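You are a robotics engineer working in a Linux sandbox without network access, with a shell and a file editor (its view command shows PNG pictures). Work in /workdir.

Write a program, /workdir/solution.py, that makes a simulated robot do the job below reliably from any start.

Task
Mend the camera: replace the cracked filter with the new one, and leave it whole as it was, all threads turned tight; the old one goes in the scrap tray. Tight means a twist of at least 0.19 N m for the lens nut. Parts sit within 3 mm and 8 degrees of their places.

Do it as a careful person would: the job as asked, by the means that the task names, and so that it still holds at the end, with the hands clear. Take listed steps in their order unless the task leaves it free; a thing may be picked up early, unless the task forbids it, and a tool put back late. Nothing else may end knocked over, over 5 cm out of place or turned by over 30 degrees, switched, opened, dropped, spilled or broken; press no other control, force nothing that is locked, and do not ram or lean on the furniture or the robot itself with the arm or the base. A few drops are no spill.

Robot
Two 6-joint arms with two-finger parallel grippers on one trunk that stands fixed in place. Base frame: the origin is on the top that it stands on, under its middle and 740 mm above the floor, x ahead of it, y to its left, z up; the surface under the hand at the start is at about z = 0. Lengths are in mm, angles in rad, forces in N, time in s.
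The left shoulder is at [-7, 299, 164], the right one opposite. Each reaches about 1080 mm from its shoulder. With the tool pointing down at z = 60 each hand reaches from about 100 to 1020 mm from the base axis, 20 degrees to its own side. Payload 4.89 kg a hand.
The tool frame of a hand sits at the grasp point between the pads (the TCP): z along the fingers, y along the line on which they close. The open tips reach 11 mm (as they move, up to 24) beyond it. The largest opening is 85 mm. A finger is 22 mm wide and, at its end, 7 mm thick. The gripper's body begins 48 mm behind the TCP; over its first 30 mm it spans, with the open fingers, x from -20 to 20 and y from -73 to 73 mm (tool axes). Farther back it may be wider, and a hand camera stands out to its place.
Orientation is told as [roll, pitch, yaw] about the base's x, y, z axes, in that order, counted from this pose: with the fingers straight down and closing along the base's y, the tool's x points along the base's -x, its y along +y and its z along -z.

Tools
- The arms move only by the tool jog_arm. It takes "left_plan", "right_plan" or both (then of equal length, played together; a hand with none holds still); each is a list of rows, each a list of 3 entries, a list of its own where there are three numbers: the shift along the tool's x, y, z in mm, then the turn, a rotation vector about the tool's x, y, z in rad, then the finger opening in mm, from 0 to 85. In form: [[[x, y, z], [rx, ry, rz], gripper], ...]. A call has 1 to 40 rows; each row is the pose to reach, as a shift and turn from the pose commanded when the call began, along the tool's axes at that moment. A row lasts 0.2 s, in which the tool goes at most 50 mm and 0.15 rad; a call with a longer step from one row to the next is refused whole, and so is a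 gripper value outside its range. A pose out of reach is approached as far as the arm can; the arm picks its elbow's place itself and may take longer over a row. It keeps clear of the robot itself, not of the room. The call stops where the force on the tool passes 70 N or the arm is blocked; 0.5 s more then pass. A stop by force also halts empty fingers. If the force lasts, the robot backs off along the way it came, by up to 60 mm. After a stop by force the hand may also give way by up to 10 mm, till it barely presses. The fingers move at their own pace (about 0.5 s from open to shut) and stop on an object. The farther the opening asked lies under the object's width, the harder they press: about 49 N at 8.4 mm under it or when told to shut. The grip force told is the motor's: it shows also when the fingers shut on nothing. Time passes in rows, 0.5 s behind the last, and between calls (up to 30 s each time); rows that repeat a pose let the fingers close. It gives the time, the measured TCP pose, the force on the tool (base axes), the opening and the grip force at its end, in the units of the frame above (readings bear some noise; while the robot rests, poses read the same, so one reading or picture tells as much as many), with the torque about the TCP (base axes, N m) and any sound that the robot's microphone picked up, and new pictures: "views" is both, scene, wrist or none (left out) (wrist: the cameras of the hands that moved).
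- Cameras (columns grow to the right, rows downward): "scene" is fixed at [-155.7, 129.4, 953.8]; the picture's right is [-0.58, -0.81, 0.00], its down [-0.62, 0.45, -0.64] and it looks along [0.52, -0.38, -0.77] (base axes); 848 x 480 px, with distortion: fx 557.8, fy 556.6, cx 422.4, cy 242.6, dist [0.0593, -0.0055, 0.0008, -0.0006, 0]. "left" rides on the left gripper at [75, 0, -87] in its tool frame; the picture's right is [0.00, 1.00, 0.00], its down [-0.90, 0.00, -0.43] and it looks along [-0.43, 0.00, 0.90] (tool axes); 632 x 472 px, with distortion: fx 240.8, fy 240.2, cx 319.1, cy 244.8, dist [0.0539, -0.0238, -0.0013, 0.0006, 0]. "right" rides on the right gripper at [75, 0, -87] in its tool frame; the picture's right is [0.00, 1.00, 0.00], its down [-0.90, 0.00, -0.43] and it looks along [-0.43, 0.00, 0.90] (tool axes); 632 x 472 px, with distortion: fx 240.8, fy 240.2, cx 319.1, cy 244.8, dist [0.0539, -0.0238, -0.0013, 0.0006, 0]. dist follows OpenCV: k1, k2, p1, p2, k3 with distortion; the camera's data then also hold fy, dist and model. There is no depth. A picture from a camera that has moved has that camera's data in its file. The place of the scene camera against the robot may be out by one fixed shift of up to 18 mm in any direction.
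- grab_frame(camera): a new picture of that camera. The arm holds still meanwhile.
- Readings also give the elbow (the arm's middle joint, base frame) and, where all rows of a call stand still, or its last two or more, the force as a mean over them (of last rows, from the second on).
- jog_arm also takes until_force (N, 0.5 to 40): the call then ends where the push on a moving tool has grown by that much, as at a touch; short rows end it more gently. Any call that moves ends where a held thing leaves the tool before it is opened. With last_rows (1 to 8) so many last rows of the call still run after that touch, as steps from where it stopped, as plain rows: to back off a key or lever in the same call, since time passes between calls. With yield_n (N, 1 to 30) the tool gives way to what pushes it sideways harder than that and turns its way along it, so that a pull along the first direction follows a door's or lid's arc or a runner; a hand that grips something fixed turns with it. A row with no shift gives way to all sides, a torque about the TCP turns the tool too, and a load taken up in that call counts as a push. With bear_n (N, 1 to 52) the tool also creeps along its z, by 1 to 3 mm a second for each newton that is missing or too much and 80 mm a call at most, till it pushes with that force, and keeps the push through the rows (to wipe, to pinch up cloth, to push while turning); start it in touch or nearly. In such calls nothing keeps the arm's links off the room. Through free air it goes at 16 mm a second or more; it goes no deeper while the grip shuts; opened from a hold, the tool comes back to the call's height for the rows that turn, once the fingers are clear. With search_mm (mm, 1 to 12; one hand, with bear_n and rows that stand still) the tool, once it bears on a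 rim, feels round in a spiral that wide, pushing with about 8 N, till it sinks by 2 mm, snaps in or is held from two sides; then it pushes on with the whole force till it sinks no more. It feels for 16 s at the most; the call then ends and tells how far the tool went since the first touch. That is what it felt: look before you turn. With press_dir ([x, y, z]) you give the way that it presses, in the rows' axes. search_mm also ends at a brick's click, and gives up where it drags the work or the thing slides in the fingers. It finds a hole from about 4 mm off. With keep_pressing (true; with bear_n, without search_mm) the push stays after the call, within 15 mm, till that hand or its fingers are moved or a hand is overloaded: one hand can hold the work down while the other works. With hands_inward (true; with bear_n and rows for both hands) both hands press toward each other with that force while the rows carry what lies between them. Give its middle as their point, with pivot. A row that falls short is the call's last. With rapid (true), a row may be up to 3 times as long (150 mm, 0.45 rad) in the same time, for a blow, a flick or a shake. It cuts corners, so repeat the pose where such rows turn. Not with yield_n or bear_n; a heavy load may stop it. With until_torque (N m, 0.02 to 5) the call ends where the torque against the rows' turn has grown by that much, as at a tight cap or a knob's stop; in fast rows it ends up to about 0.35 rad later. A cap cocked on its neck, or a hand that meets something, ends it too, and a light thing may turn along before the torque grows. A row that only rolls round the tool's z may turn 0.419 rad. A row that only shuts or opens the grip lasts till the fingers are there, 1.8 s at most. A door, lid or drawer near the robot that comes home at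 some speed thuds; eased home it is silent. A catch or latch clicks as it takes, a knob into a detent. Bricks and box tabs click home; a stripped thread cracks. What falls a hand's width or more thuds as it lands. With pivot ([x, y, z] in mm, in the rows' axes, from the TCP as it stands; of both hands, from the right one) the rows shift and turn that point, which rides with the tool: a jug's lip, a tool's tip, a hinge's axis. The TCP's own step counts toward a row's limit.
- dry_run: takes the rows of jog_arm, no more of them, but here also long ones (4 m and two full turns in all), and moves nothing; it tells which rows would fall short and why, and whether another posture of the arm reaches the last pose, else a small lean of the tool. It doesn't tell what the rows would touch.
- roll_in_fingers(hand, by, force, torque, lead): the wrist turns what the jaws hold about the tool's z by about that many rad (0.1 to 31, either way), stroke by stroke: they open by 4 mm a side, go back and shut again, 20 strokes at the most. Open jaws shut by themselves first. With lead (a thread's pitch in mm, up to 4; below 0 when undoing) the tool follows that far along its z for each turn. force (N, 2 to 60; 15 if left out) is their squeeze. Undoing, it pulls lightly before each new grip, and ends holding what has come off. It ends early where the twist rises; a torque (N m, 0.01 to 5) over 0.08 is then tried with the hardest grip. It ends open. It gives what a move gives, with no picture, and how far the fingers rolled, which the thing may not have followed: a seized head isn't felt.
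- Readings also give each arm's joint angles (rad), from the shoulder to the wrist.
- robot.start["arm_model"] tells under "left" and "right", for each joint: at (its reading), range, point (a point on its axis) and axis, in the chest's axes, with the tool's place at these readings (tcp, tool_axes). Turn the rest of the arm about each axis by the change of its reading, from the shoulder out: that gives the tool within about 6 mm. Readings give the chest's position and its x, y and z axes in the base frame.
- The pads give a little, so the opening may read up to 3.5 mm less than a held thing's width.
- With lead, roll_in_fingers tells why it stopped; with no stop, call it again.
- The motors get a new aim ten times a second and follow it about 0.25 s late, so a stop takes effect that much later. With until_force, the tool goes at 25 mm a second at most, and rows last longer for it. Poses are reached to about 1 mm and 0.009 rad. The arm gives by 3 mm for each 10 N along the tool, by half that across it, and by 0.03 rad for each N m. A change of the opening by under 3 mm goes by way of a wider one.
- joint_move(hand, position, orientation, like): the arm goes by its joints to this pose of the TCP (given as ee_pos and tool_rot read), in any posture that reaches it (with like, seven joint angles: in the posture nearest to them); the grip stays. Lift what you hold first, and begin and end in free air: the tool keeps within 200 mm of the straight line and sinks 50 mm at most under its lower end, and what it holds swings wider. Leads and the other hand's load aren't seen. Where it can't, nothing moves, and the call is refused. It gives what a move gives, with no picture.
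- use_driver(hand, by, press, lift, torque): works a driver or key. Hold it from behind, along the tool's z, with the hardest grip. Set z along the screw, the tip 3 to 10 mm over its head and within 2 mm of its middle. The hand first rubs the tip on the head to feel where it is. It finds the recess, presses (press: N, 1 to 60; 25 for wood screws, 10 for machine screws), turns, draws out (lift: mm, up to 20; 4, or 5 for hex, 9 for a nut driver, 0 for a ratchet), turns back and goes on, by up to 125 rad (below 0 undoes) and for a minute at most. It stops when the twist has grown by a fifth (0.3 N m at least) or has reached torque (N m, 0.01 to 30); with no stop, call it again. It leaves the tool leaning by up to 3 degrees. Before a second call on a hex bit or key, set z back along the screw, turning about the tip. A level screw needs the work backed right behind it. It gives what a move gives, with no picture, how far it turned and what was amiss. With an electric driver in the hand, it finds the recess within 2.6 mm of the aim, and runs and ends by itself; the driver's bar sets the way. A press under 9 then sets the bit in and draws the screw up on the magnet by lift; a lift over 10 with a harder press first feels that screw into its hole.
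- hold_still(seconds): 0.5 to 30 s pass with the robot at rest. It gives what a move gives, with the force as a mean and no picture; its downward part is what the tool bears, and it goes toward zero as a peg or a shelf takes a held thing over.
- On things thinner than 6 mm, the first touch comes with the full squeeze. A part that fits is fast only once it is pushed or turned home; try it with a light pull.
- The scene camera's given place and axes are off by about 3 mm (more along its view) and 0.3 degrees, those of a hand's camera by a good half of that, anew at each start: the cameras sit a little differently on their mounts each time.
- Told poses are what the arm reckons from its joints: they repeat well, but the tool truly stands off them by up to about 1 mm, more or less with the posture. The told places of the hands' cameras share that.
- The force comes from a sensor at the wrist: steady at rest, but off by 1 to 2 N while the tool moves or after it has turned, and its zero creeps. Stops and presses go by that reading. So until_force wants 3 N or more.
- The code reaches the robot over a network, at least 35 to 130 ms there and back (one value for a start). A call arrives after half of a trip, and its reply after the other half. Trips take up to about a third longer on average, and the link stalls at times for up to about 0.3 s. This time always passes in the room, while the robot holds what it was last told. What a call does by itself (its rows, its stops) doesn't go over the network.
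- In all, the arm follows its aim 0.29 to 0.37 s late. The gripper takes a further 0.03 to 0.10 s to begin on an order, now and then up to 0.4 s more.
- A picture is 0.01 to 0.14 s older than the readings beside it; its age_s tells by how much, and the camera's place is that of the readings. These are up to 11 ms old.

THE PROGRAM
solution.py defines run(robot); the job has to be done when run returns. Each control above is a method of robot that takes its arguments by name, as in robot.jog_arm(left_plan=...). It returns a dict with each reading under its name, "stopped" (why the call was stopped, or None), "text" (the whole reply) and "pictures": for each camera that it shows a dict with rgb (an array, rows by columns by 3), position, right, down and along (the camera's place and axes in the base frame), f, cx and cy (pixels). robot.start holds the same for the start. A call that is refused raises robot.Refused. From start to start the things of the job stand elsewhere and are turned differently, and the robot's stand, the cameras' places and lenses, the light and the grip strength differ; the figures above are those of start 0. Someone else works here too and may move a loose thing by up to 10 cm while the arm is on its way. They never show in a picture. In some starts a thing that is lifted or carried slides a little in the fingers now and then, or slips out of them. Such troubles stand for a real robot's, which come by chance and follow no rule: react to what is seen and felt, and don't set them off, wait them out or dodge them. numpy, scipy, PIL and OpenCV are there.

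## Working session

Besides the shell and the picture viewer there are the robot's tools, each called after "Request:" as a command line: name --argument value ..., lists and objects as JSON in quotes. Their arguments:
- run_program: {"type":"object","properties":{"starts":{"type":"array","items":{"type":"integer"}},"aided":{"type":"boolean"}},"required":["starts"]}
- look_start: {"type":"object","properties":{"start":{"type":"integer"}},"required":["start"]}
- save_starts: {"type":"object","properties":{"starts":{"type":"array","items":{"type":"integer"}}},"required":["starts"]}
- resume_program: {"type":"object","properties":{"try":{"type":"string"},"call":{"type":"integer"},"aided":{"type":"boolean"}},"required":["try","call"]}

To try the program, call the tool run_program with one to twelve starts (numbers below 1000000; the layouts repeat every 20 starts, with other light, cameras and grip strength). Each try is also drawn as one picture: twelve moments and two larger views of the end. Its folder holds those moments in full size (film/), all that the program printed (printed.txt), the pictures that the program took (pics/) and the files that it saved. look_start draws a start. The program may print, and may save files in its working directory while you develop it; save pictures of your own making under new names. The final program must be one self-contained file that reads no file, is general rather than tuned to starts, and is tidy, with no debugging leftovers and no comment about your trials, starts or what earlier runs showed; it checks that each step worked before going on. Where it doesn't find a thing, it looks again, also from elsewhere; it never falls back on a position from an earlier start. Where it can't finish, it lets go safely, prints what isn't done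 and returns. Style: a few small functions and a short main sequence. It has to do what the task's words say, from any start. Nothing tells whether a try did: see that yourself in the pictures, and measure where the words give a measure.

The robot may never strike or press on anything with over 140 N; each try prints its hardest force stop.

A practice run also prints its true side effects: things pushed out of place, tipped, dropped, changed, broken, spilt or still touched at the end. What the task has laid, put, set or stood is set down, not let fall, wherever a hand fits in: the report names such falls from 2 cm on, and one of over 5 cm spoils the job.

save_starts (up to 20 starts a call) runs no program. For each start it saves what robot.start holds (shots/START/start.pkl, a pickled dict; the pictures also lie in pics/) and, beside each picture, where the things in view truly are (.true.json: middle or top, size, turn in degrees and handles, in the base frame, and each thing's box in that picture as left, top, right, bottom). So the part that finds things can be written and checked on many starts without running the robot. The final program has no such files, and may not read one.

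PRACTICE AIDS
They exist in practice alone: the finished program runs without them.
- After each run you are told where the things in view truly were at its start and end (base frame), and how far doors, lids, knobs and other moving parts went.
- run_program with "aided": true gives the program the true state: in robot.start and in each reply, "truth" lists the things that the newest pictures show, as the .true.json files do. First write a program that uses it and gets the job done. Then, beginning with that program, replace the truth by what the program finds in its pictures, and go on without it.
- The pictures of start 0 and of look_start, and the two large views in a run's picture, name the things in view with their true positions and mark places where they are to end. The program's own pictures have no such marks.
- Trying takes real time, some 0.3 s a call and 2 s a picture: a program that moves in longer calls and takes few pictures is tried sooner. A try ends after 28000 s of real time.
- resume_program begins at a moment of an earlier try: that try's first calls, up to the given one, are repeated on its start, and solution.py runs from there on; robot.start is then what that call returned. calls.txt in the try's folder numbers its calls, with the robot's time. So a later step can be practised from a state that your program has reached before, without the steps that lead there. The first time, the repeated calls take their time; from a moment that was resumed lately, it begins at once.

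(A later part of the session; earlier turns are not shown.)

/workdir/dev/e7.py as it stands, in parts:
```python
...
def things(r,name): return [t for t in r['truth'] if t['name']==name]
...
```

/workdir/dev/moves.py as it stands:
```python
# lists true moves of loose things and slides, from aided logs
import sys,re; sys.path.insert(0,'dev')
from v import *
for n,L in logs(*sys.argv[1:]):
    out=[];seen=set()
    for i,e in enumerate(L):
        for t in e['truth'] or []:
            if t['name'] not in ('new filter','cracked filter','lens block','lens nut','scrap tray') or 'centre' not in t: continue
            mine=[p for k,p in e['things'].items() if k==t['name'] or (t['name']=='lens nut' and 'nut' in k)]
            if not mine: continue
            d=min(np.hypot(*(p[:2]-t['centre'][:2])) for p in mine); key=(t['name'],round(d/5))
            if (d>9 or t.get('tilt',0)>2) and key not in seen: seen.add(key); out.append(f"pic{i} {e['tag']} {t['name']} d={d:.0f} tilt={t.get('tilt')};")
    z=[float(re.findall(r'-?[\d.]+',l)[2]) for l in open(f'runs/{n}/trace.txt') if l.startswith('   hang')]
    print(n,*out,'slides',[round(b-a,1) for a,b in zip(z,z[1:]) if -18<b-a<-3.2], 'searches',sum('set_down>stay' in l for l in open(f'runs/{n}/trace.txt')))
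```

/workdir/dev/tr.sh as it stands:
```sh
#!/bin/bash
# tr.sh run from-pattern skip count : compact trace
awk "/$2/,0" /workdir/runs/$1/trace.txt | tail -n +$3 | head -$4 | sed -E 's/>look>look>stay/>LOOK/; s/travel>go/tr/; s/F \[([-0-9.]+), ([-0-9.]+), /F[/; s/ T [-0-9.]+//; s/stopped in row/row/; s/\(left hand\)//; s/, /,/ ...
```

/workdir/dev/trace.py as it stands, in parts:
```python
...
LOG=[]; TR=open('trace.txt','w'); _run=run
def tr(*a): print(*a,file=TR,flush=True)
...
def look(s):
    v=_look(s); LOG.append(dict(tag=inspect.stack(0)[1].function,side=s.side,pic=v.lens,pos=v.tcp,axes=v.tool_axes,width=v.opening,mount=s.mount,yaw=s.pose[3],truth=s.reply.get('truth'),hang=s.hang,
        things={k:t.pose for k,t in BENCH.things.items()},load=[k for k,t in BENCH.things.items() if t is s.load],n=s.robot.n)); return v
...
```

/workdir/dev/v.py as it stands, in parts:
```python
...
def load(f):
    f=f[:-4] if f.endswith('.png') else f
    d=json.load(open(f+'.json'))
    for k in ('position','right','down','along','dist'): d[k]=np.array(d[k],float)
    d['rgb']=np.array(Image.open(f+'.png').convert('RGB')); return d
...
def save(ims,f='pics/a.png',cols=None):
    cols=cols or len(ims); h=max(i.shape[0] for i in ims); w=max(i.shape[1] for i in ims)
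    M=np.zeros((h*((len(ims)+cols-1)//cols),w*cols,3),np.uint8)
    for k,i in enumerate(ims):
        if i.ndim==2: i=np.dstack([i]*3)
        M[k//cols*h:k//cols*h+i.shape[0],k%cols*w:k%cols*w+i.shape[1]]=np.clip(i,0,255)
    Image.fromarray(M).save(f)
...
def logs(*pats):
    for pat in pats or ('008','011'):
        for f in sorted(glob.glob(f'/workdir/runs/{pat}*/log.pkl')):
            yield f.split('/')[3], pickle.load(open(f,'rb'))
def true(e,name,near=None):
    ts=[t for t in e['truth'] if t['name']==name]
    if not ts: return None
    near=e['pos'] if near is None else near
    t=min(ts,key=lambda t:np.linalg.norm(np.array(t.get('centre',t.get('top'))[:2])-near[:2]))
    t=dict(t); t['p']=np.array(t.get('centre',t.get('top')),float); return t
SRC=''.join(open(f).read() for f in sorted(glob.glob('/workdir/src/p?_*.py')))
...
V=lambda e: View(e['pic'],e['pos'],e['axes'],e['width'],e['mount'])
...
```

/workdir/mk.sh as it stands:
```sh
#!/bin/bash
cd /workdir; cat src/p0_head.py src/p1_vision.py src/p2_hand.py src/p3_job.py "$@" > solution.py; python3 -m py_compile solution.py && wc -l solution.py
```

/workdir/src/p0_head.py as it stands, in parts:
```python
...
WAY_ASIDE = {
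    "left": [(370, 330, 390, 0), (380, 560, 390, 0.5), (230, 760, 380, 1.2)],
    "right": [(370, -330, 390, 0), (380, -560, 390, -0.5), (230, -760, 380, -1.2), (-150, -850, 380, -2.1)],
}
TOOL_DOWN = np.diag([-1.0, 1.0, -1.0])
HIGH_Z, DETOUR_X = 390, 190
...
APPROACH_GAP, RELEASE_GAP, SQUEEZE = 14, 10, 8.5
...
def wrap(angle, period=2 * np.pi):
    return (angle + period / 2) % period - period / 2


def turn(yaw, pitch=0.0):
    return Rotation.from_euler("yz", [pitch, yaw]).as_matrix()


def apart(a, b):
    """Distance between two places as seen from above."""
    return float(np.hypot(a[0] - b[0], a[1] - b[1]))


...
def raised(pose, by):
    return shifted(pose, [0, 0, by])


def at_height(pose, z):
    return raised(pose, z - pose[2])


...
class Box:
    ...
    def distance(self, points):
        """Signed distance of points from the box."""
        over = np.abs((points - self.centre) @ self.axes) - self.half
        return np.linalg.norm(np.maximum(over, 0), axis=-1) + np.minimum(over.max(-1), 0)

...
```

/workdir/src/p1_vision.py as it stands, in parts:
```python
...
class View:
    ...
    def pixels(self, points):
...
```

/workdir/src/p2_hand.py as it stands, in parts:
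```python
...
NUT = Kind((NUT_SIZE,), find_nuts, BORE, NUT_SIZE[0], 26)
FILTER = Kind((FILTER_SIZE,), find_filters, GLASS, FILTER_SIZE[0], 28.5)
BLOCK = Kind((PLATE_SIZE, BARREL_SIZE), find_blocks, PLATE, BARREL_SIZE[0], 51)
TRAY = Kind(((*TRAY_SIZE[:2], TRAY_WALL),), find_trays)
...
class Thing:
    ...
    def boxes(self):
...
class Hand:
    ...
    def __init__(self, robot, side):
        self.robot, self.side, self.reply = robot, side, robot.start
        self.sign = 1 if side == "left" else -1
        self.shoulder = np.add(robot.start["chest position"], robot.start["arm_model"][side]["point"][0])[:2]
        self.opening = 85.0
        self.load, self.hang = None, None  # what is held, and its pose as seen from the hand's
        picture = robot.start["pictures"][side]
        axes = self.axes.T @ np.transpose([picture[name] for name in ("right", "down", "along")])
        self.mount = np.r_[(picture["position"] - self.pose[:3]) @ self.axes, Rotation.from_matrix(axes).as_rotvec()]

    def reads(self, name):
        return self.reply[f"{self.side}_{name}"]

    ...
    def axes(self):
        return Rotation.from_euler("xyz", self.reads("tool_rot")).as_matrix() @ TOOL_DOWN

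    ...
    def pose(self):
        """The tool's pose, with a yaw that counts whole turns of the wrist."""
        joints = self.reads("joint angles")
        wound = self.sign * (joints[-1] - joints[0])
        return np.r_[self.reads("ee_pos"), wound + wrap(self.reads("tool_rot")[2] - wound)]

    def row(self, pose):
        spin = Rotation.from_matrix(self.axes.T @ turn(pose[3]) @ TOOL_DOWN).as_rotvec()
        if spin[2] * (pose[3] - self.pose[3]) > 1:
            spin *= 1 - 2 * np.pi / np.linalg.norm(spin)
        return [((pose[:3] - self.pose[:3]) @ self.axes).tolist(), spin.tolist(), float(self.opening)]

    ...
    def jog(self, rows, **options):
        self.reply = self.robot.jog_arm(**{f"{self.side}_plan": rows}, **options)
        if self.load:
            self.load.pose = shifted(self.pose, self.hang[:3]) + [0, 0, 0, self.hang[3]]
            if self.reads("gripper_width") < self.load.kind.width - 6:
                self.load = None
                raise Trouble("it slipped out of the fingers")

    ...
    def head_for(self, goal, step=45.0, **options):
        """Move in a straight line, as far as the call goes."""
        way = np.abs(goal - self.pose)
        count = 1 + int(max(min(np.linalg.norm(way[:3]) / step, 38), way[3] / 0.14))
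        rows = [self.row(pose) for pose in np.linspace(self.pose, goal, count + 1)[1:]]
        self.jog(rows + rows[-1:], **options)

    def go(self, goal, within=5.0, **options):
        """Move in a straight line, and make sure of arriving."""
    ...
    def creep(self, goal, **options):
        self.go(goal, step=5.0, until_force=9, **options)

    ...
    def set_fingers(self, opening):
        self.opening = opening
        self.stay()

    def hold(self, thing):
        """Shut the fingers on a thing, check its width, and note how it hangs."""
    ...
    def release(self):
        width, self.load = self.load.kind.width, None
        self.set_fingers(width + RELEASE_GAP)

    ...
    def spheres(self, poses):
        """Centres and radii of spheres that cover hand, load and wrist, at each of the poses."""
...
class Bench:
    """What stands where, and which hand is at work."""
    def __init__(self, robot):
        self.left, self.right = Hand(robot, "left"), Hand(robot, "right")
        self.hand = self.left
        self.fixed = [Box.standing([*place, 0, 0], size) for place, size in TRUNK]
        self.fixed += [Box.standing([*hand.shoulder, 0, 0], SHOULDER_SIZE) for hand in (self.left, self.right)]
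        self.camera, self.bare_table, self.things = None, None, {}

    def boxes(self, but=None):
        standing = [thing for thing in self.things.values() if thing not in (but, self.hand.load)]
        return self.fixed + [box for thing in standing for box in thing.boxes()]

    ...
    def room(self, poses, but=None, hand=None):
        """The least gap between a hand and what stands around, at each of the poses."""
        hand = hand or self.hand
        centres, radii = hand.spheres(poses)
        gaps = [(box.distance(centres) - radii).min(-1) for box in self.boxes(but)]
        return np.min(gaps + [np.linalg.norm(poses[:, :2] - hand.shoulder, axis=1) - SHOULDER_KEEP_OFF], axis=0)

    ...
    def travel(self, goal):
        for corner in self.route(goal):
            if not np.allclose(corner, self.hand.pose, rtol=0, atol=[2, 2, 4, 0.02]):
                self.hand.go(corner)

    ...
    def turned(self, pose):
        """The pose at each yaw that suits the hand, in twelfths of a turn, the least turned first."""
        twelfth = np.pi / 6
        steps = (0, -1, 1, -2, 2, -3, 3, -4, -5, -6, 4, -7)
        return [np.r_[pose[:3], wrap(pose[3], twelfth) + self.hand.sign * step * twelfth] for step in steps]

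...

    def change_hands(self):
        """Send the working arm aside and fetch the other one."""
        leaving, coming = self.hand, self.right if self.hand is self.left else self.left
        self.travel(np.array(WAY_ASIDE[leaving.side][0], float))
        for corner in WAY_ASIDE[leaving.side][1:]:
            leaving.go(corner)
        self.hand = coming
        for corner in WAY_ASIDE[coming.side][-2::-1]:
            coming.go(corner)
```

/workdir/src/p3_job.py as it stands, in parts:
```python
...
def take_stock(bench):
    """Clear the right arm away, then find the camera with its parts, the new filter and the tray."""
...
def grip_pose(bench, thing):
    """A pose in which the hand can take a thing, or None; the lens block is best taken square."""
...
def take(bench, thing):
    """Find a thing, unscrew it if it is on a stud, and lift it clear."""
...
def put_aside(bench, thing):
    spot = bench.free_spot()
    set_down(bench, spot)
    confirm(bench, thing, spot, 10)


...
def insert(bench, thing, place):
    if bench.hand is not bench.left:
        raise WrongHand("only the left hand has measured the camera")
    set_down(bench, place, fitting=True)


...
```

View /workdir/pics/a.png

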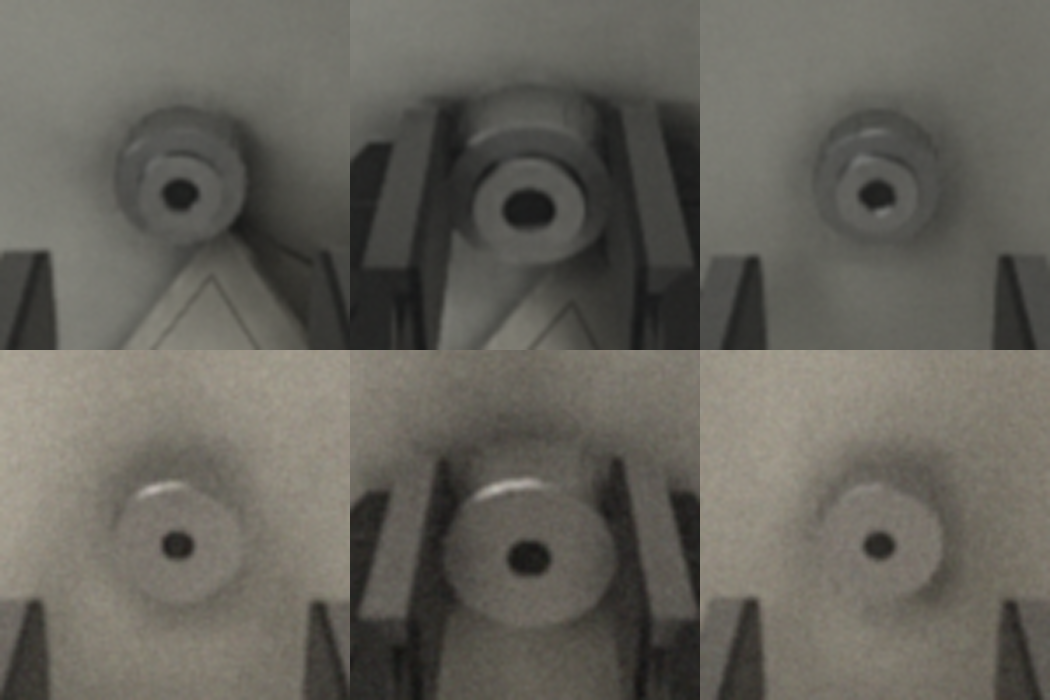

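```bash
cd /workdir && cat > dev/drops.py <<'E'

# ---- development: how do dropped parts land?
def truth_of(hand,name,near):
    ts=[t for t in hand.reply['truth'] if t['name']==name and t['centre'][2]<75]
    return min(ts,key=lambda t:apart(t['centre'],near)) if ts else None
def drop_series(bench,key,name,count,rng):
    hand,thing=bench.hand,bench.things[key]
    take(bench,thing)
    bare=bench.bare_table; bare=bare[(bare[:,0]>250)&(bare[:,0]<480)&(bare[:,1]>-300)&(bare[:,1]<330)]
    spot=bare[np.minimum(bare[:,2],bench.room(np.c_[bare[:,:2],np.full(len(bare),26),np.zeros(len(bare))])+40).argmax()]
    for k in range(count):
        a=rng.uniform(0,6.28); z=rng.uniform(60,120)+thing.kind.grip_z; d=np.array([np.cos(a),np.sin(a),0,0])*40
        mid=np.array([*spot[:2],z,0]); bench.travel(mid-d)
        rows=[hand.row(p) for p in np.linspace(mid-d,mid+d+[0,0,0,-.8*(k%2)],7)[1:]]
        for r in rows[2:]: r[2]=thing.kind.width+6
        hand.load=None; hand.opening=thing.kind.width+16; hand.jog(rows)
        hand.go(at_height(mid,250)); hand.look(); t=truth_of(hand,name,mid)
        if not t: hand.go(at_height(mid,300)+[-80,0,0,0]); hand.look(); t=truth_of(hand,name,mid)
        print(name,round(z-thing.kind.grip_z),t and (t['tilt'],t['centre'][2],round(apart(t['centre'],mid)),len(LOG)))
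        if not t: return
        thing.pose=np.array([*t['centre'][:2],0,wrap(np.radians(t['yaw']+90),np.pi)])
        grip=grip_pose(bench,thing)
        if grip is None: return
        bench.travel(raised(grip,110)); hand.look()
        if thing.kind is BLOCK and t['tilt']>5:
            hand.go(raised(grip,110)+[0,0,0,-1]); hand.look(); return
        hand.go(raised(grip,45)); hand.look()
        if k==count-1: return
        hand.creep(grip); hand.set_fingers(0); hand.look(); print('  w',hand.reads('gripper_width'))
        hand.go(raised(grip,70))
def _run(robot):
    bench=Bench(robot); take_stock(bench); rng=np.random.default_rng(int(bench.camera[0]))
    for key,name,count in (('new filter','new filter',6),('left nut','lens nut',4),('right nut','lens nut',3),('lens block','lens block',5)):
        try: drop_series(bench,key,name,count,rng)
        except Trouble as t: print(t)
        bench.hand.set_fingers(60); bench.hand.go(at_height(bench.hand.pose,170))
E
./mk.sh dev/trace.py dev/drops.py
```

```text
976 solution.py
```

Request:
run_program --starts '[0,3,7,9,12]' --aided true

```text
start 0: the program ran to its end; ended at 744 s after 285 calls; force stops 1, the hardest at 81 N; side effects: none; picture: runs/014_start0/film.png
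truly, at the start (base frame, mm): new filter middle [175.0, -89.0, 7.0], turned -114.0 degrees; lens block middle [280.0, -65.0, 89.0], turned -90.0 degrees; lens nut middle [280.0, -9.0, 88.0], turned -90.0 degrees; lens nut middle [280.0, -121.0, 88.0], turned -90.0 degrees; scrap tray top [280.0, -385.0, 4.0], turned -90.0 degrees; leaflet middle [545.0, -15.0, 133.0], turned -86.0 degrees; notebook middle [560.0, -535.0, 7.0], turned -83.0 degrees; masking tape middle [575.0, -800.0, 13.0], turned -90.0 degrees
truly, at the end (base frame, mm): new filter middle [323.0, 162.0, 7.0], turned -63.0 degrees; lens block middle [340.0, 354.0, 34.0], turned -37.0 degrees; lens nut middle [361.0, 276.0, 8.0], turned -75.0 degrees; lens nut middle [382.0, -256.0, 8.0], turned 151.0 degrees; cracked filter middle [280.0, -65.0, 65.0], turned -90.0 degrees; scrap tray top [280.0, -385.0, 4.0], turned -90.0 degrees; parts bin middle [571.0, 435.0, 63.0], turned -90.0 degrees; leaflet middle [545.0, -15.0, 133.0], turned -86.0 degrees
new filter 104 (0, 7.0, 14, 17)
  w 33.5
new filter 106 (0, 7.0, 15, 21)
  w 33.5
new filter 86 (0, 7.0, 17, 25)
  w 33.5
new filter 75 (0, 7.0, 13, 29)
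  w 33.5
new filter 61 (0, 7.0, 12, 33)
  w 33.5
new filter 99 (0, 7.0, 15, 37)
lens nut 81 (0, 8.0, 17, 41)
  w 25.6
lens nut 114 (90, 13.0, 6, 45)
  w 14.8
lens nut 113 (180, 8.0, 165, 49)
  w 25.6
lens nut 76 (180, 8.0, 20, 53)
lens nut 80 (0, 8.0, 14, 57)
  w 25.6
lens nut 65 (0, 8.0, 4, 61)
  w 25.6
lens nut 103 (0, 8.0, 13, 65)
the hand was stopped on its way

start 3: the program ran to its end; ended at 715 s after 248 calls; force stops 0; side effects: none; picture: runs/014_start3/film.png
truly, at the start (base frame, mm): new filter middle [322.0, -238.0, 7.0], turned 117.0 degrees; lens block middle [230.0, -65.0, 89.0], turned -90.0 degrees; lens nut middle [230.0, -9.0, 88.0], turned -90.0 degrees; lens nut middle [230.0, -121.0, 88.0], turned -90.0 degrees; scrap tray top [165.0, -291.0, 4.0], turned -27.0 degrees; leaflet middle [449.0, 26.0, 133.0], turned -98.0 degrees; notebook middle [510.0, -535.0, 7.0], turned -83.0 degrees; masking tape middle [525.0, -800.0, 13.0], turned -90.0 degrees
truly, at the end (base frame, mm): new filter middle [271.0, 137.0, 7.0], turned 113.0 degrees; lens block middle [344.0, 244.0, 30.0], turned -84.0 degrees; lens nut middle [302.0, 328.0, 8.0], turned -41.0 degrees; lens nut middle [346.0, 350.0, 8.0], turned -17.0 degrees; cracked filter middle [230.0, -65.0, 65.0], turned -90.0 degrees; scrap tray top [165.0, -291.0, 4.0], turned -27.0 degrees; leaflet middle [450.0, 26.0, 133.0], turned -98.0 degrees; parts bin middle [520.0, 435.0, 63.0], turned -90.0 degrees
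new filter 91 (0, 7.0, 8, 17)
  w 33.6
new filter 120 (0, 7.0, 8, 21)
  w 33.6
new filter 115 (0, 7.0, 13, 25)
  w 33.6
new filter 114 (0, 7.0, 9, 29)
  w 33.6
new filter 114 (0, 7.0, 31, 33)
  w 33.6
new filter 65 (0, 7.0, 15, 37)
lens nut 84 (180, 8.0, 42, 41)
lens nut 105 (0, 8.0, 9, 43)
  w 25.5
lens nut 72 (180, 8.0, 93, 47)
lens block 116 (0, 30.0, 12, 51)
  w 36.1
lens block 67 (0, 30.0, 31, 55)
  w 36.1
the hand was stopped on its way

start 7: the program ran to its end; ended at 778 s after 336 calls; force stops 0; side effects: none; picture: runs/014_start7/film.png
truly, at the start (base frame, mm): new filter middle [219.0, 15.0, 7.0], turned 172.0 degrees; lens block middle [330.0, 135.0, 89.0], turned -90.0 degrees; lens nut middle [330.0, 191.0, 88.0], turned -90.0 degrees; lens nut middle [330.0, 79.0, 88.0], turned -90.0 degrees; leaflet middle [588.0, 167.0, 133.0], turned -94.0 degrees; parts bin middle [620.0, 635.0, 63.0], turned -90.0 degrees; notebook middle [610.0, -335.0, 7.0], turned -83.0 degrees; scrap tray middle [310.0, -150.0, 11.0], turned -164.0 degrees
truly, at the end (base frame, mm): new filter middle [376.0, 325.0, 7.0], turned 112.0 degrees; lens block middle [399.0, -183.0, 24.0], turned -103.0 degrees; lens nut middle [404.0, -334.0, 8.0], turned -93.0 degrees; lens nut middle [403.0, -77.0, 8.0], turned 159.0 degrees; cracked filter middle [330.0, 135.0, 65.0], turned -90.0 degrees; scrap tray top [298.0, -146.0, 4.0], turned -164.0 degrees; scrap tray middle [298.0, -146.0, 11.0], turned -164.0 degrees; notebook middle [610.0, -335.0, 7.0], turned -83.0 degrees; leaflet middle [588.0, 167.0, 133.0], turned -94.0 degrees
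new filter 115 (0, 7.0, 11, 17)
  w 34.0
new filter 77 (0, 7.0, 12, 21)
  w 33.6
new filter 72 (0, 7.0, 15, 25)
  w 33.6
new filter 69 (0, 7.0, 10, 29)
  w 33.6
new filter 85 (0, 7.0, 8, 33)
  w 33.6
new filter 60 (0, 7.0, 14, 37)
lens nut 92 (0, 8.0, 11, 41)
  w 0.0
lens nut 113 (0, 8.0, 59, 45)
  w 25.6
lens nut 79 (180, 8.0, 13, 49)
  w 25.6
lens nut 114 (0, 8.0, 51, 53)
lens nut 78 (0, 8.0, 20, 57)
  w 25.6
lens nut 85 (180, 8.0, 38, 61)
  w 25.6
lens nut 81 (0, 8.0, 79, 65)
lens block 86 (0, 30.0, 2, 71)
  w 36.0
lens block 64 (0, 30.0, 12, 75)
  w 36.0
lens block 100 (0, 30.0, 26, 79)
  w 36.0
lens block 68 (102, 24.0, 66, 83)

start 9: the program ran to its end; ended at 743 s after 289 calls; force stops 0; side effects: none; picture: runs/014_start9/film.png
truly, at the start (base frame, mm): new filter middle [395.0, -190.0, 7.0], turned -89.0 degrees; lens block middle [280.0, -15.0, 89.0], turned -90.0 degrees; lens nut middle [280.0, 41.0, 88.0], turned -90.0 degrees; lens nut middle [280.0, -71.0, 88.0], turned -90.0 degrees; scrap tray top [280.0, -335.0, 4.0], turned -90.0 degrees; leaflet middle [562.0, -108.0, 133.0], turned -94.0 degrees; notebook middle [560.0, -485.0, 7.0], turned -83.0 degrees; scrap tray middle [280.0, -335.0, 11.0], turned -90.0 degrees
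truly, at the end (base frame, mm): new filter middle [373.0, 314.0, 7.0], turned -68.0 degrees; lens block middle [486.0, 375.0, 67.0], turned -91.0 degrees; lens nut middle [301.0, 189.0, 8.0], turned 76.0 degrees; lens nut middle [408.0, 103.0, 8.0], turned -178.0 degrees; cracked filter middle [280.0, -15.0, 65.0], turned -90.0 degrees; scrap tray top [280.0, -335.0, 4.0], turned -90.0 degrees; parts bin middle [567.0, 497.0, 63.0], turned -94.0 degrees
new filter 104 (0, 7.0, 14, 17)
  w 34.0
new filter 106 (0, 7.0, 14, 21)
  w 34.0
new filter 86 (0, 7.0, 13, 25)
  w 34.0
new filter 75 (0, 7.0, 34, 29)
  w 33.6
new filter 61 (0, 7.0, 14, 33)
  w 33.6
new filter 99 (0, 7.0, 10, 37)
lens nut 81 (0, 8.0, 10, 41)
  w 25.6
lens nut 114 (0, 8.0, 8, 45)
  w 25.6
lens nut 113 (0, 8.0, 89, 49)
  w 25.6
lens nut 76 (0, 8.0, 15, 53)
lens nut 80 (0, 8.0, 28, 57)
  w 25.6
lens nut 65 (0, 8.0, 20, 61)
  w 25.6
lens nut 103 (0, 8.0, 15, 65)
the hand was stopped on its way

start 12: the program ran to its end; ended at 810 s after 322 calls; force stops 0; side effects: none; picture: runs/014_start12/film.png
truly, at the start (base frame, mm): new filter middle [82.0, -193.0, 7.0], turned 158.0 degrees; lens block middle [230.0, -15.0, 89.0], turned -90.0 degrees; lens nut middle [230.0, 41.0, 88.0], turned -90.0 degrees; lens nut middle [230.0, -71.0, 88.0], turned -90.0 degrees; scrap tray top [278.0, -176.0, 4.0], turned -150.0 degrees; leaflet middle [497.0, -109.0, 133.0], turned -85.0 degrees; notebook middle [510.0, -485.0, 7.0], turned -83.0 degrees; scrap tray middle [278.0, -176.0, 11.0], turned -150.0 degrees
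truly, at the end (base frame, mm): new filter middle [403.0, 249.0, 7.0], turned 116.0 degrees; lens block middle [337.0, 303.0, 30.0], turned -94.0 degrees; lens nut middle [319.0, 182.0, 8.0], turned 14.0 degrees; lens nut middle [454.0, 113.0, 8.0], turned 59.0 degrees; cracked filter middle [230.0, -15.0, 65.0], turned -90.0 degrees; scrap tray top [278.0, -176.0, 4.0], turned -150.0 degrees; parts bin middle [520.0, 485.0, 63.0], turned -90.0 degrees; leaflet middle [497.0, -109.0, 133.0], turned -85.0 degrees
new filter 115 (0, 7.0, 5, 17)
  w 33.7
new filter 78 (0, 7.0, 16, 21)
  w 33.7
new filter 83 (0, 7.0, 3, 25)
  w 33.7
new filter 81 (0, 7.0, 16, 29)
  w 0.0
new filter 107 (0, 7.0, 111, 33)
  w 33.7
new filter 61 (0, 7.0, 17, 37)
lens nut 116 (0, 8.0, 14, 41)
  w 25.5
lens nut 61 (180, 8.0, 58, 45)
  w 25.5
lens nut 67 (180, 8.0, 18, 49)
  w 25.5
lens nut 79 (180, 8.0, 8, 53)
lens nut 87 (0, 8.0, 196, 57)
lens block 75 (0, 30.0, 26, 61)
  w 36.0
lens block 73 (0, 30.0, 17, 65)
  w 36.0
lens block 90 (0, 30.0, 21, 69)
  w 36.0
lens block 100 (0, 30.0, 20, 73)
  w 36.0
lens block 93 (0, 30.0, 12, 77)
```

```bash
cd /workdir && cat >> dev/v.py <<'E'
SRC+='''
def crop(e,P,h=50,size=350):
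    p=V(e).pixels(np.array(P[:3],float)).astype(int)
    im=np.pad(np.asarray(e['pic']['rgb']),((h,h),(h,h),(0,0)))
    return cv2.resize(im[p[1]:p[1]+2*h,p[0]:p[0]+2*h],(size,size),interpolation=cv2.INTER_CUBIC)
'''
E
cat > /tmp/a.py <<'E'
import sys; sys.path.insert(0,'dev')
from v import *
exec(SRC)
ims=[]
L=pickle.load(open('runs/014_start0/log.pkl','rb'))
t=[t for t in L[44]['truth'] if t.get('tilt')==90][0]; print(t)
for i in (44,45,46,47): ims.append(crop(L[i],t['centre'],size=300))
L=pickle.load(open('runs/014_start7/log.pkl','rb'))
t=true(L[82],'lens block'); print(t)
for i in (82,83,84): ims.append(crop(L[i],t['centre'],120,300))
ims.append(crop(L[79],true(L[78],'lens block')['centre'],120,300))
save(ims,cols=4)
E
python3 /tmp/a.py; grep -B3 -A1 -m1 "left the tool" runs/013_start13/trace.txt | cut -c1-200;  python3 dev/moves.py 013_start13; for s in 0 3 9; do tail -6 runs/014_start$s/trace.txt | cut -c1-220; done
```

```text
{'name': 'lens nut', 'centre': [367.0, 290.0, 13.0], 'size': [26.0, 26.0, 15.0], 'yaw': 160.0, 'tilt': 90, 'foot_top_z': [-1.0, 26.0]}
{'name': 'lens block', 'centre': [399.0, -183.0, 24.0], 'size': [138.0, 52.0, 59.0], 'yaw': -103.0, 'tilt': 102, 'foot_top_z': [-8.0, 55.0], 'p': array([ 399., -183.,   24.])}
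   hang [ -0.218  -0.149 -51.243  -0.003]
100 take>go l 485.2 [229.9, -15.5, 134.0] [-0.002, 0.007] F [0.7, 0.3, -2.0] T -0.05 w 36.0 46.9    
101 put_aside>set_down>travel>go l 487.1 [229.8, -15.2, 179.1] [0.007, 0.007] F [0.8, 0.6, -2.5] T -0.02 w 36.0 47.4    
102 put_aside>set_down>travel>go l 489.6 [97.6, -206.6, 178.3] [-0.002, -0.002] F [0.9, -0.1, -0.2] T -0.02 w 27.7 0.0   stopped in row 7 (left hand): the held thing left the tool; the comman 
103 let_go l 490.7 [97.7, -206.5, 178.3] [-0.002, -0.002] F [1.1, 0.3, -0.2] T -0.02 w 27.7 0.0    
013_start13 pic22 locate lens block d=63 tilt=0; pic24 pick lens nut d=74 tilt=0; slides [] searches 2
280 _run>drop_series>travel>go l 735.8 [280.2, -64.6, 181.8] [-0.001, 0.002] F [0.2, 0.0, -2.5] T 0.0 w 36.0 43.1    
281 _run>drop_series>travel>go l 738.7 [457.3, 328.8, 181.4] [-0.001, 0.002] F [-0.4, -0.3, -2.0] T 0.01 w 36.0 43.4    
282 _run>drop_series>travel>go l 739.9 [459.4, 330.4, 154.4] [-0.007, -0.002] F [-4.1, -3.4, 42.0] T 0.17 w 35.6 43.8    
283 _run>drop_series>travel>go l 740.9 [460.2, 329.7, 154.6] [-0.009, 0.005] F [-0.1, -1.1, 3.4] T 0.01 w 35.6 42.8   stopped in row 2 (left hand): the force on the tool passed its limit a 
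284 _run>set_fingers>stay l 742.9 [460.1, 329.9, 154.5] [-0.009, 0.007] F [0.0, -0.7, -0.4] T -0.02 w 60.1 0.7    
285 _run>go l 744.1 [459.7, 330.3, 169.0] [0.002, 0.005] F [0.5, 0.3, -0.6] T -0.01 w 60.1 0.0    
243 _run>drop_series>set_fingers>stay l 708.2 [345.9, 245.6, 50.8] [0.002, 0.093] F [-0.3, 0.3, -0.2] T 0.0 w 36.1 42.6    
244 _run>drop_series>look>look>stay l 709.2 [345.9, 245.6, 50.8] [0.002, 0.093] F [-0.5, 0.2, -0.2] T 0.0 w 36.1 41.7    PIC57
245 _run>drop_series>go l 710.7 [346.6, 245.6, 121.1] [0.002, 0.083] F [0.4, -0.3, -0.9] T -0.03 w 0.0 31.3    
246 _run>drop_series>travel>go l 711.7 [346.3, 245.8, 121.2] [0.003, 0.08] F [0.1, -0.2, 0.0] T -0.02 w 0.0 30.9   stopped in row 1 (left hand): the held thing left the tool; the comman 
247 _run>set_fingers>stay l 713.1 [346.8, 245.7, 121.3] [0.004, 0.082] F [-0.1, 0.1, -0.3] T -0.02 w 60.5 0.0    
248 _run>go l 714.5 [346.2, 245.8, 169.8] [0.0, 0.082] F [0.3, -0.3, -0.8] T -0.02 w 60.5 0.0    
284 _run>drop_series>travel>go l 736.9 [492.0, 356.1, 179.6] [0.002, -0.002] F [-0.2, -0.3, -1.4] T 0.01 w 36.0 42.7    
285 _run>drop_series>travel>go l 738.7 [495.0, 354.1, 149.1] [-0.01, 0.005] F [-1.3, -8.0, 25.2] T 0.04 w 40.0 43.8    
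286 _run>drop_series>travel>go l 739.8 [494.9, 354.3, 147.5] [-0.009, 0.002] F [-0.6, -12.1, 48.0] T 0.2 w 40.8 44.4    
287 _run>drop_series>travel>go l 740.9 [494.9, 353.4, 144.2] [-0.012, -0.001] F [2.0, -19.4, 63.9] T 0.02 w 43.6 43.5    
288 _run>set_fingers>stay l 742.0 [488.6, 355.8, 115.6] [0.017, -0.002] F [-0.7, -0.5, 1.2] T 0.02 w 60.0 0.1    
289 _run>go l 743.4 [488.6, 356.0, 169.8] [0.002, 0.0] F [-0.4, 0.0, 0.6] T 0.02 w 60.0 0.1    
```

View /workdir/pics/a.png

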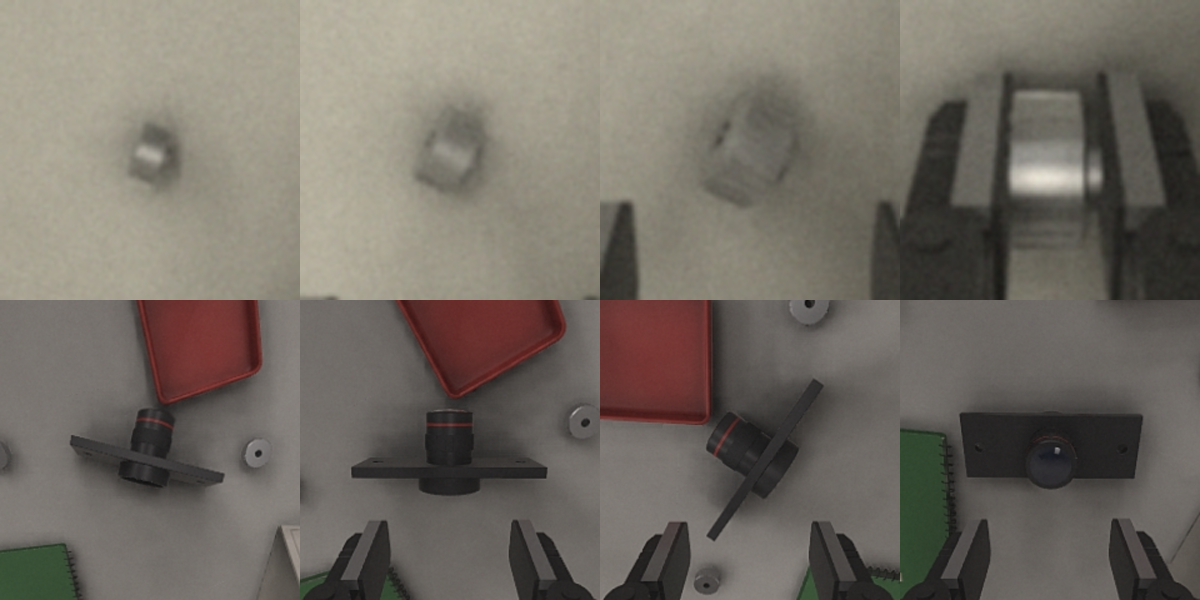

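```bash
cd /workdir && cat > /tmp/e.py <<'E'
import sys; sys.path.insert(0,'dev'); from ed import sub
sub(0,'''def turn(yaw, pitch=0.0):
    return Rotation.from_euler("yz", [pitch, yaw]).as_matrix()''','''def turn(yaw, pitch=0.0, tilt=0.0):
    return Rotation.from_euler("yzx", [pitch, yaw, tilt]).as_matrix()''',
'TOOL_DOWN = np.diag','MEETING = {"left": (300, 60, 390, 0), "right": (300, -60, 390, -np.pi / 2)}\nTOOL_DOWN = np.diag')
sub(2,"        self.opening = 85.0\n","        self.opening, self.tilt = 85.0, 0.0  # the tilt is about the base's x\n",
'''        return np.r_[self.reads("ee_pos"), wound + wrap(self.reads("tool_rot")[2] - wound)]''',
'''        return np.r_[self.reads("ee_pos"), wound + wrap(np.arctan2(-self.axes[0, 1], -self.axes[0, 0]) - wound)]''',
'''    def row(self, pose):
        spin = Rotation.from_matrix(self.axes.T @ turn(pose[3]) @ TOOL_DOWN).as_rotvec()''',
'''    def row(self, pose, share=1.0):
        spin = Rotation.from_matrix(self.axes.T @ turn(pose[3], tilt=self.tilt) @ TOOL_DOWN).as_rotvec()''',
'''        return [((pose[:3] - self.pose[:3]) @ self.axes).tolist(), spin.tolist(), float(self.opening)]''',
'''        return [(share * (pose[:3] - self.pose[:3]) @ self.axes).tolist(), (share * spin).tolist(), float(self.opening)]''',
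'''        way = np.abs(goal - self.pose)
        count = 1 + int(max(min(np.linalg.norm(way[:3]) / step, 38), way[3] / 0.14))
        rows = [self.row(pose) for pose in np.linspace(self.pose, goal, count + 1)[1:]]
''','''        length, angle = np.linalg.norm(self.row(goal)[:2], axis=1)
        count = 1 + int(max(min(length / step, 38), angle / 0.14))
        rows = [self.row(goal, (index + 1) / count) for index in range(count)]
''',
'''        self.hand = self.left
''','''        self.hand, self.idle = self.left, self.right
''')
s=open('src/p2_hand.py').read(); i=s.index('    def change_hands')
s=s[:i]+'''    def hand_over(self):
        """Pass the load to the idle hand, fingertips to fingertips, which turns it over."""
        giver, taker, thing = self.hand, self.idle, self.hand.load
        taker.opening = thing.kind.width + APPROACH_GAP
        for hand in (giver, taker):
            hand.tilt = -hand.sign * np.pi / 2
            hand.go(MEETING[hand.side], within=0.8)
        beyond = giver.hang[:3] * [1, 0, 1] + [0, 0, thing.kind.sizes[0][2] - thing.kind.grip_z]
        grip = np.r_[giver.pose[:3] + turn(giver.pose[3], tilt=giver.tilt) @ beyond, MEETING[taker.side][3]]
        taker.creep(grip, within=0.8)
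        thing.pose = raised(taker.pose, -thing.kind.grip_z)
        taker.hold(thing)
        giver.release()
        for hand in (taker, giver):
            hand.go(MEETING[hand.side])
            hand.tilt = 0
            hand.go(WAY_ASIDE[hand.side][0])

    def change_hands(self):
        """Fetch the idle arm, pass it any load, and send the other one aside."""
        self.travel(np.array(WAY_ASIDE[self.hand.side][0], float))
        for corner in WAY_ASIDE[self.idle.side][-2::-1]:
            self.idle.go(corner)
        if self.hand.load:
            self.hand_over()
        self.hand, self.idle = self.idle, self.hand
        for corner in WAY_ASIDE[self.idle.side][1:]:
            self.idle.go(corner)


'''
open('src/p2_hand.py','w').write(s)
E
python3 /tmp/e.py; cat > dev/flip.py <<'E'

def _run(robot):
    bench=Bench(robot); take_stock(bench)
    for key in ('new filter','left nut'):
        thing=bench.things[key]
        for k in range(2):
            tr('STEP',key); take(bench,thing); bench.change_hands()
            try: put_aside(bench,thing)
            except Trouble as t: print(t)
            print([(t['name'],t['centre'],t['tilt']) for t in bench.hand.reply['truth'] if 'centre' in t and apart(t['centre'],thing.pose)<30])
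E
./mk.sh dev/trace.py dev/flip.py
```

```text
970 solution.py
```

Request:
run_program --starts '[1]' --aided true

```text
start 1: the program ran to its end; ended at 68 s after 42 calls; force stops 0; side effects: none; picture: runs/015_start1/film.png
truly, at the start (base frame, mm): new filter middle [100.0, -39.0, 7.0], turned 66.0 degrees; lens block middle [130.0, 135.0, 89.0], turned -90.0 degrees; lens nut middle [130.0, 191.0, 88.0], turned -90.0 degrees; lens nut middle [130.0, 79.0, 88.0], turned -90.0 degrees; scrap tray top [142.0, -142.0, 4.0], turned 78.0 degrees; leaflet middle [372.0, 39.0, 133.0], turned -100.0 degrees; parts bin middle [420.0, 635.0, 63.0], turned -90.0 degrees; scrap tray middle [142.0, -142.0, 11.0], turned 78.0 degrees
truly, at the end (base frame, mm): new filter middle [100.0, -39.0, 7.0], turned 66.0 degrees; lens block middle [130.0, 135.0, 89.0], turned -90.0 degrees; lens nut middle [130.0, 191.0, 88.0], turned -90.0 degrees; lens nut middle [130.0, 79.0, 88.0], turned -90.0 degrees; scrap tray top [142.0, -142.0, 4.0], turned 78.0 degrees; scrap tray middle [142.0, -142.0, 11.0], turned 78.0 degrees; leaflet middle [372.0, 39.0, 133.0], turned -100.0 degrees; white mailer left front ear middle [-118.0, -954.0, 2.0], turned to -0.0 degrees (shut 90.0, open 0.0); white mailer left inner wall middle [-30.0, -879.0, 2.0], turned to 0.0 degrees (shut 90.0, open 0.0); white mailer left wall top middle [-30.0, -912.0, 2.0], turned to 0.0 degrees (shut 90.0, open 0.0); white mailer left outer wall middle [-30.0, -946.0, 2.0], turned to -0.0 degrees (shut 90.0, open 0.0); vision chip case middle [15.0, -760.0, 9.0], turned -6.0 degrees; white mailer front wall middle [-119.0, -1080.0, 2.0], turned to 0.0 degrees (shut 90.0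, open 0.0); white mailer left back ear middle [58.0, -954.0, 2.0], turned to 0.0 degrees (shut 90.0, open 0.0); notebook middle [410.0, -335.0, 7.0], turned -83.0 degrees
truly, parts that move: white mailer left front ear turns from 90 (shut) to 0 (open) degrees: -0 at the start, -0 to -0 on the way, -0 at the end; white mailer left inner wall turns from 90 (shut) to 0 (open) degrees: 0 at the start, 0 to 0 on the way, 0 at the end; white mailer left wall top turns from 90 (shut) to 0 (open) degrees: 0 at the start, 0 to 0 on the way, 0 at the end; white mailer left outer wall turns from 90 (shut) to 0 (open) degrees: -0 at the start, -0 to -0 on the way, -0 at the end; white mailer front wall turns from 90 (shut) to 0 (open) degrees: 0 at the start, 0 to 0 on the way, 0 at the end; white mailer left back ear turns from 90 (shut) to 0 (open) degrees: 0 at the start, 0 to 0 on the way, 0 at the end
py(robot))
         ~~~~^^^^^^^^^^^^
  File "solution.py", line 967, in _run
    tr('STEP',key); take(bench,thing); bench.change_hands()
                    ~~~~^^^^^^^^^^^^^
  File "solution.py", line 778, in take
    pick(bench, thing)
    ~~~~^^^^^^^^^^^^^^
  File "solution.py", line 753, in pick
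    raise WrongHand("this hand cannot get at it")
<run_path>.WrongHand: this hand cannot get at it
```

```bash
cd /workdir && dev/tr.sh 015_start1 STEP 1 9; cat > /tmp/a.py <<'E'
import sys; sys.path.insert(0,'dev')
from v import *
exec(SRC)
class R: start=pickle.load(open(glob.glob('shots/*/start.pkl')[0],'rb'))
for run in ('013_start21','013_start25'):
    S=pickle.load(open(f'runs/{run}/states.pkl','rb'))
    for st in (S[0],S[4]):
        b=Bench(R); b.fixed+= [Box(*x) for x in st['fixed'][4:]]
        K={'left nut':NUT,'right nut':NUT,'lens block':BLOCK,'scrap tray':TRAY}
        b.things={k:Thing(K.get(k,FILTER),*v) for k,v in st['things'].items()}
        t=b.things['new filter']; b.hand.opening=48; print(t.pose,b.things['scrap tray'].pose)
        P=np.array(b.turned(raised(t.pose,28.5))); c,r=b.hand.spheres(P)
        D=np.array([x.distance(c)-r for x in b.boxes(t)])
        print([(round(p[3],1),round(D[:,k].min()),tuple(map(int,np.unravel_index(D[:,k].argmin(),D[:,k].shape)))) for k,p in enumerate(P.tolist())])
E
python3 /tmp/a.py
```

```text
STEP new filter
38 _run>take>locate>tr l 61.0 [190.8,129.7,174.4] [0.0,-1.573] F[-2.9] w 48.2 0.1    
39 _run>take>locate>tr l 64.9 [189.9,-39.7,174.5] [0.003,0.523] F[0.7] w 48.2 0.1    
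40 _run>take>locate>tr l 66.3 [102.7,-38.6,174.3] [0.0,0.524] F[1.4] w 48.2 0.0    
41 _run>take>locate>tr l 67.4 [102.9,-39.4,144.1] [0.0,0.524] F[1.3] w 48.2 0.2    
42 _run>take>locate>LOOK l 68.4 [102.9,-39.4,144.2] [0.0,0.524] F[1.1] w 48.2 0.0    PIC13
Traceback (most recent call last):
  File "solution.py",line 958,in run
    try: _run(Spy(robot))
[ 99.47 -39.05  -0.     0.  ] [ 142.45 -143.4     0.      2.92]
[(0.0, -6, (2, 20)), (-0.5, -11, (2, 20)), (0.5, -19, (2, 14)), (-1.0, -10, (2, 20)), (1.0, -37, (2, 14)), (-1.6, -10, (2, 15)), (1.6, -10, (2, 14)), (-2.1, -37, (2, 15)), (-2.6, -19, (2, 15)), (-3.1, -11, (2, 22)), (2.1, -13, (2, 22)), (-3.7, -16, (2, 22))]
[ 99.47 -39.05  -0.     0.  ] [ 142.5  -142.19    0.      2.92]
[(0.0, -6, (2, 20)), (-0.5, -11, (2, 20)), (0.5, -19, (2, 14)), (-1.0, -10, (2, 20)), (1.0, -37, (2, 14)), (-1.6, -10, (2, 15)), (1.6, -10, (2, 14)), (-2.1, -37, (2, 15)), (-2.6, -19, (2, 15)), (-3.1, -11, (2, 22)), (2.1, -13, (2, 22)), (-3.7, -16, (2, 22))]
[ 79.15 -68.89  -0.     0.  ] [ 155.23 -193.81    0.      0.93]
[(0.0, -15, (3, 23)), (-0.5, -15, (3, 23)), (0.5, -27, (2, 14)), (-1.0, -15, (3, 23)), (1.0, -15, (3, 23)), (-1.6, -15, (3, 23)), (1.6, -15, (3, 23)), (-2.1, -15, (3, 23)), (-2.6, -27, (2, 15)), (-3.1, -15, (3, 23)), (2.1, -15, (2, 22)), (-3.7, -15, (3, 23))]
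[ 79.15 -68.89  -0.     0.  ] [ 157.04 -193.81    0.      0.92]
[(0.0, -15, (3, 23)), (-0.5, -15, (3, 23)), (0.5, -27, (2, 14)), (-1.0, -15, (3, 23)), (1.0, -15, (3, 23)), (-1.6, -15, (3, 23)), (1.6, -15, (3, 23)), (-2.1, -15, (3, 23)), (-2.6, -27, (2, 15)), (-3.1, -15, (3, 23)), (2.1, -15, (2, 22)), (-3.7, -15, (3, 23))]
```

```bash
cd /workdir && cat > /tmp/a.py <<'E'
import sys; sys.path.insert(0,'dev')
from v import *
exec(SRC)
for n,L in logs('008','011'):
    for e in L:
        if e['pos'][2]<40 and np.hypot(*e['pos'][:2])<150: print(n,e['tag'],e.get('side'),np.array(e['pos']),e.get('yaw'),e.get('rot'))
print(L[0].keys())
E
python3 /tmp/a.py | head -20; grep -h DRY runs/01[234]*/trace.txt | sed -E 's/^[0-9]+ [a-z_>]+ //; s/[0-9]+/N/g' | sort | uniq -c | sort -rn | head
```

```text
008_start1 gripped new left [100.1 -38.8  28.3] 0.5220000000000002 None
008_start5 gripped new left [ 80.8 -69.   28.7] 0.0020000000000000018 None
dict_keys(['tag', 'side', 'pic', 'pos', 'axes', 'yaw', 'width', 'truth'])
```

```bash
cd /workdir && cat > /tmp/e.py <<'E'
import sys; sys.path.insert(0,'dev'); from ed import sub
sub(0,"((-15, 0), (170, 56, 116)), ((-50, 0), (110, 40, 900))]","((-20, 0), (160, 44, 104)), ((-70, 0), (90, 24, 900))]")
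E
python3 /tmp/e.py; cat > dev/t6.py <<'E'
import sys; sys.path.insert(0,'dev')
from v import *
exec(SRC)
class R: start=pickle.load(open(glob.glob('shots/*/start.pkl')[0],'rb'))
for run in ('013_start21','013_start25'):
    S=pickle.load(open(f'runs/{run}/states.pkl','rb'))
    for st in (S[4],):
        b=Bench(R); b.fixed+= [Box(*x) for x in st['fixed'][4:]]
        K={'left nut':NUT,'right nut':NUT,'lens block':BLOCK,'scrap tray':TRAY}
        b.things={k:Thing(K.get(k,FILTER),*v) for k,v in st['things'].items()}
        t=b.things['new filter']; b.hand.opening=48; print(t.pose,b.things['scrap tray'].pose)
        P=np.array(b.turned(raised(t.pose,28.5))); c,r=b.hand.spheres(P); print(c[0,23:])
        D=np.array([x.distance(c)-r for x in b.boxes(t)])
        print([(round(p[3],1),round(D[:,k].min()),tuple(map(int,np.unravel_index(D[:,k].argmin(),D[:,k].shape)))) for k,p in enumerate(P.tolist())])
E
python3 dev/t6.py
```

```text
[ 99.47 -39.05  -0.     0.  ] [ 142.5  -142.19    0.      2.92]
[[  63.79   54.37  270.5 ]
 [ 129.18   79.35  270.5 ]
 [ 194.57  104.33  270.5 ]]
[(0.0, 7, (20, 5)), (-0.5, 1, (2, 20)), (0.5, -9, (2, 14)), (-1.0, 3, (2, 20)), (1.0, -25, (2, 14)), (-1.6, -10, (0, 13)), (1.6, -10, (0, 12)), (-2.1, -25, (2, 15)), (-2.6, -9, (2, 15)), (-3.1, 2, (2, 22)), (2.1, 2, (2, 22)), (-3.7, -3, (2, 22))]
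[ 79.15 -68.89  -0.     0.  ] [ 157.04 -193.81    0.      0.92]
[[  49.45   26.6   270.5 ]
 [ 116.29   47.39  270.5 ]
 [ 183.13   68.18  270.5 ]]
[(0.0, -2, (2, 14)), (-0.5, 2, (2, 20)), (0.5, -21, (2, 14)), (-1.0, 1, (2, 20)), (1.0, -15, (0, 12)), (-1.6, 8, (2, 20)), (1.6, 4, (2, 22)), (-2.1, -15, (0, 13)), (-2.6, -21, (2, 15)), (-3.1, -2, (2, 15)), (2.1, -2, (2, 22)), (-3.7, 7, (2, 22))]
```

```bash
cd /workdir && cat > dev/x1.py <<'E'

def _run(robot):
    bench=Bench(robot); hand=bench.left
    hand.opening=48; hand.go((190,-40,200,0))
    for x,y in ((100,-39),(81,-69),(60,0)):
        hand.go((x,y,200,0)); out=[]
        for p in bench.turned(np.array([x,y,28.5,0])):
            t=robot.dry_run(left_plan=[hand.row(at_height(p,200)),hand.row(p)])['text']
            out.append((round(float(p[3]),1),'every row is in reach' in t))
            if not out[-1][1]: last=t
        print(out)
    print(last[:500])
E
./mk.sh dev/trace.py dev/x1.py
```

```text
972 solution.py
```

Request:
run_program --starts '[0]' --aided true

```text
start 0: the program ran to its end; ended at 11 s after 30 calls; force stops 0; side effects: none; picture: runs/016_start0/film.png
truly, at the start (base frame, mm): new filter middle [175.0, -89.0, 7.0], turned -114.0 degrees; lens block middle [280.0, -65.0, 89.0], turned -90.0 degrees; lens nut middle [280.0, -9.0, 88.0], turned -90.0 degrees; lens nut middle [280.0, -121.0, 88.0], turned -90.0 degrees; scrap tray top [280.0, -385.0, 4.0], turned -90.0 degrees; leaflet middle [545.0, -15.0, 133.0], turned -86.0 degrees; notebook middle [560.0, -535.0, 7.0], turned -83.0 degrees; masking tape middle [575.0, -800.0, 13.0], turned -90.0 degrees
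truly, at the end (base frame, mm): lens block middle [280.0, -65.0, 89.0], turned -90.0 degrees; lens nut middle [280.0, -9.0, 88.0], turned -90.0 degrees; scrap tray top [280.0, -385.0, 4.0], turned -90.0 degrees; notebook middle [560.0, -535.0, 7.0], turned -83.0 degrees; masking tape middle [575.0, -800.0, 13.0], turned -90.0 degrees
[(0.0, True), (-0.5, False), (0.5, True), (-1.0, True), (1.0, True), (-1.6, True), (1.6, True), (-2.1, True), (-2.6, True), (-3.1, True), (2.1, False), (-3.7, True)]
[(0.0, True), (-0.5, False), (0.5, True), (-1.0, True), (1.0, True), (-1.6, True), (1.6, True), (-2.1, True), (-2.6, True), (-3.1, True), (2.1, False), (-3.7, True)]
Traceback (most recent call last):
  File "solution.py", line 958, in run
    try: _run(Spy(robot))
         ~~~~^^^^^^^^^^^^
  File "solution.py", line 966, in _run
    hand.go((x,y,200,0)); out=[]
    ~~~~~~~^^^^^^^^^^^^^
  File "solution.py", line 458, in go
    raise Trouble("the hand was stopped on its way")
<run_path>.Trouble: the hand was stopped on its way
```

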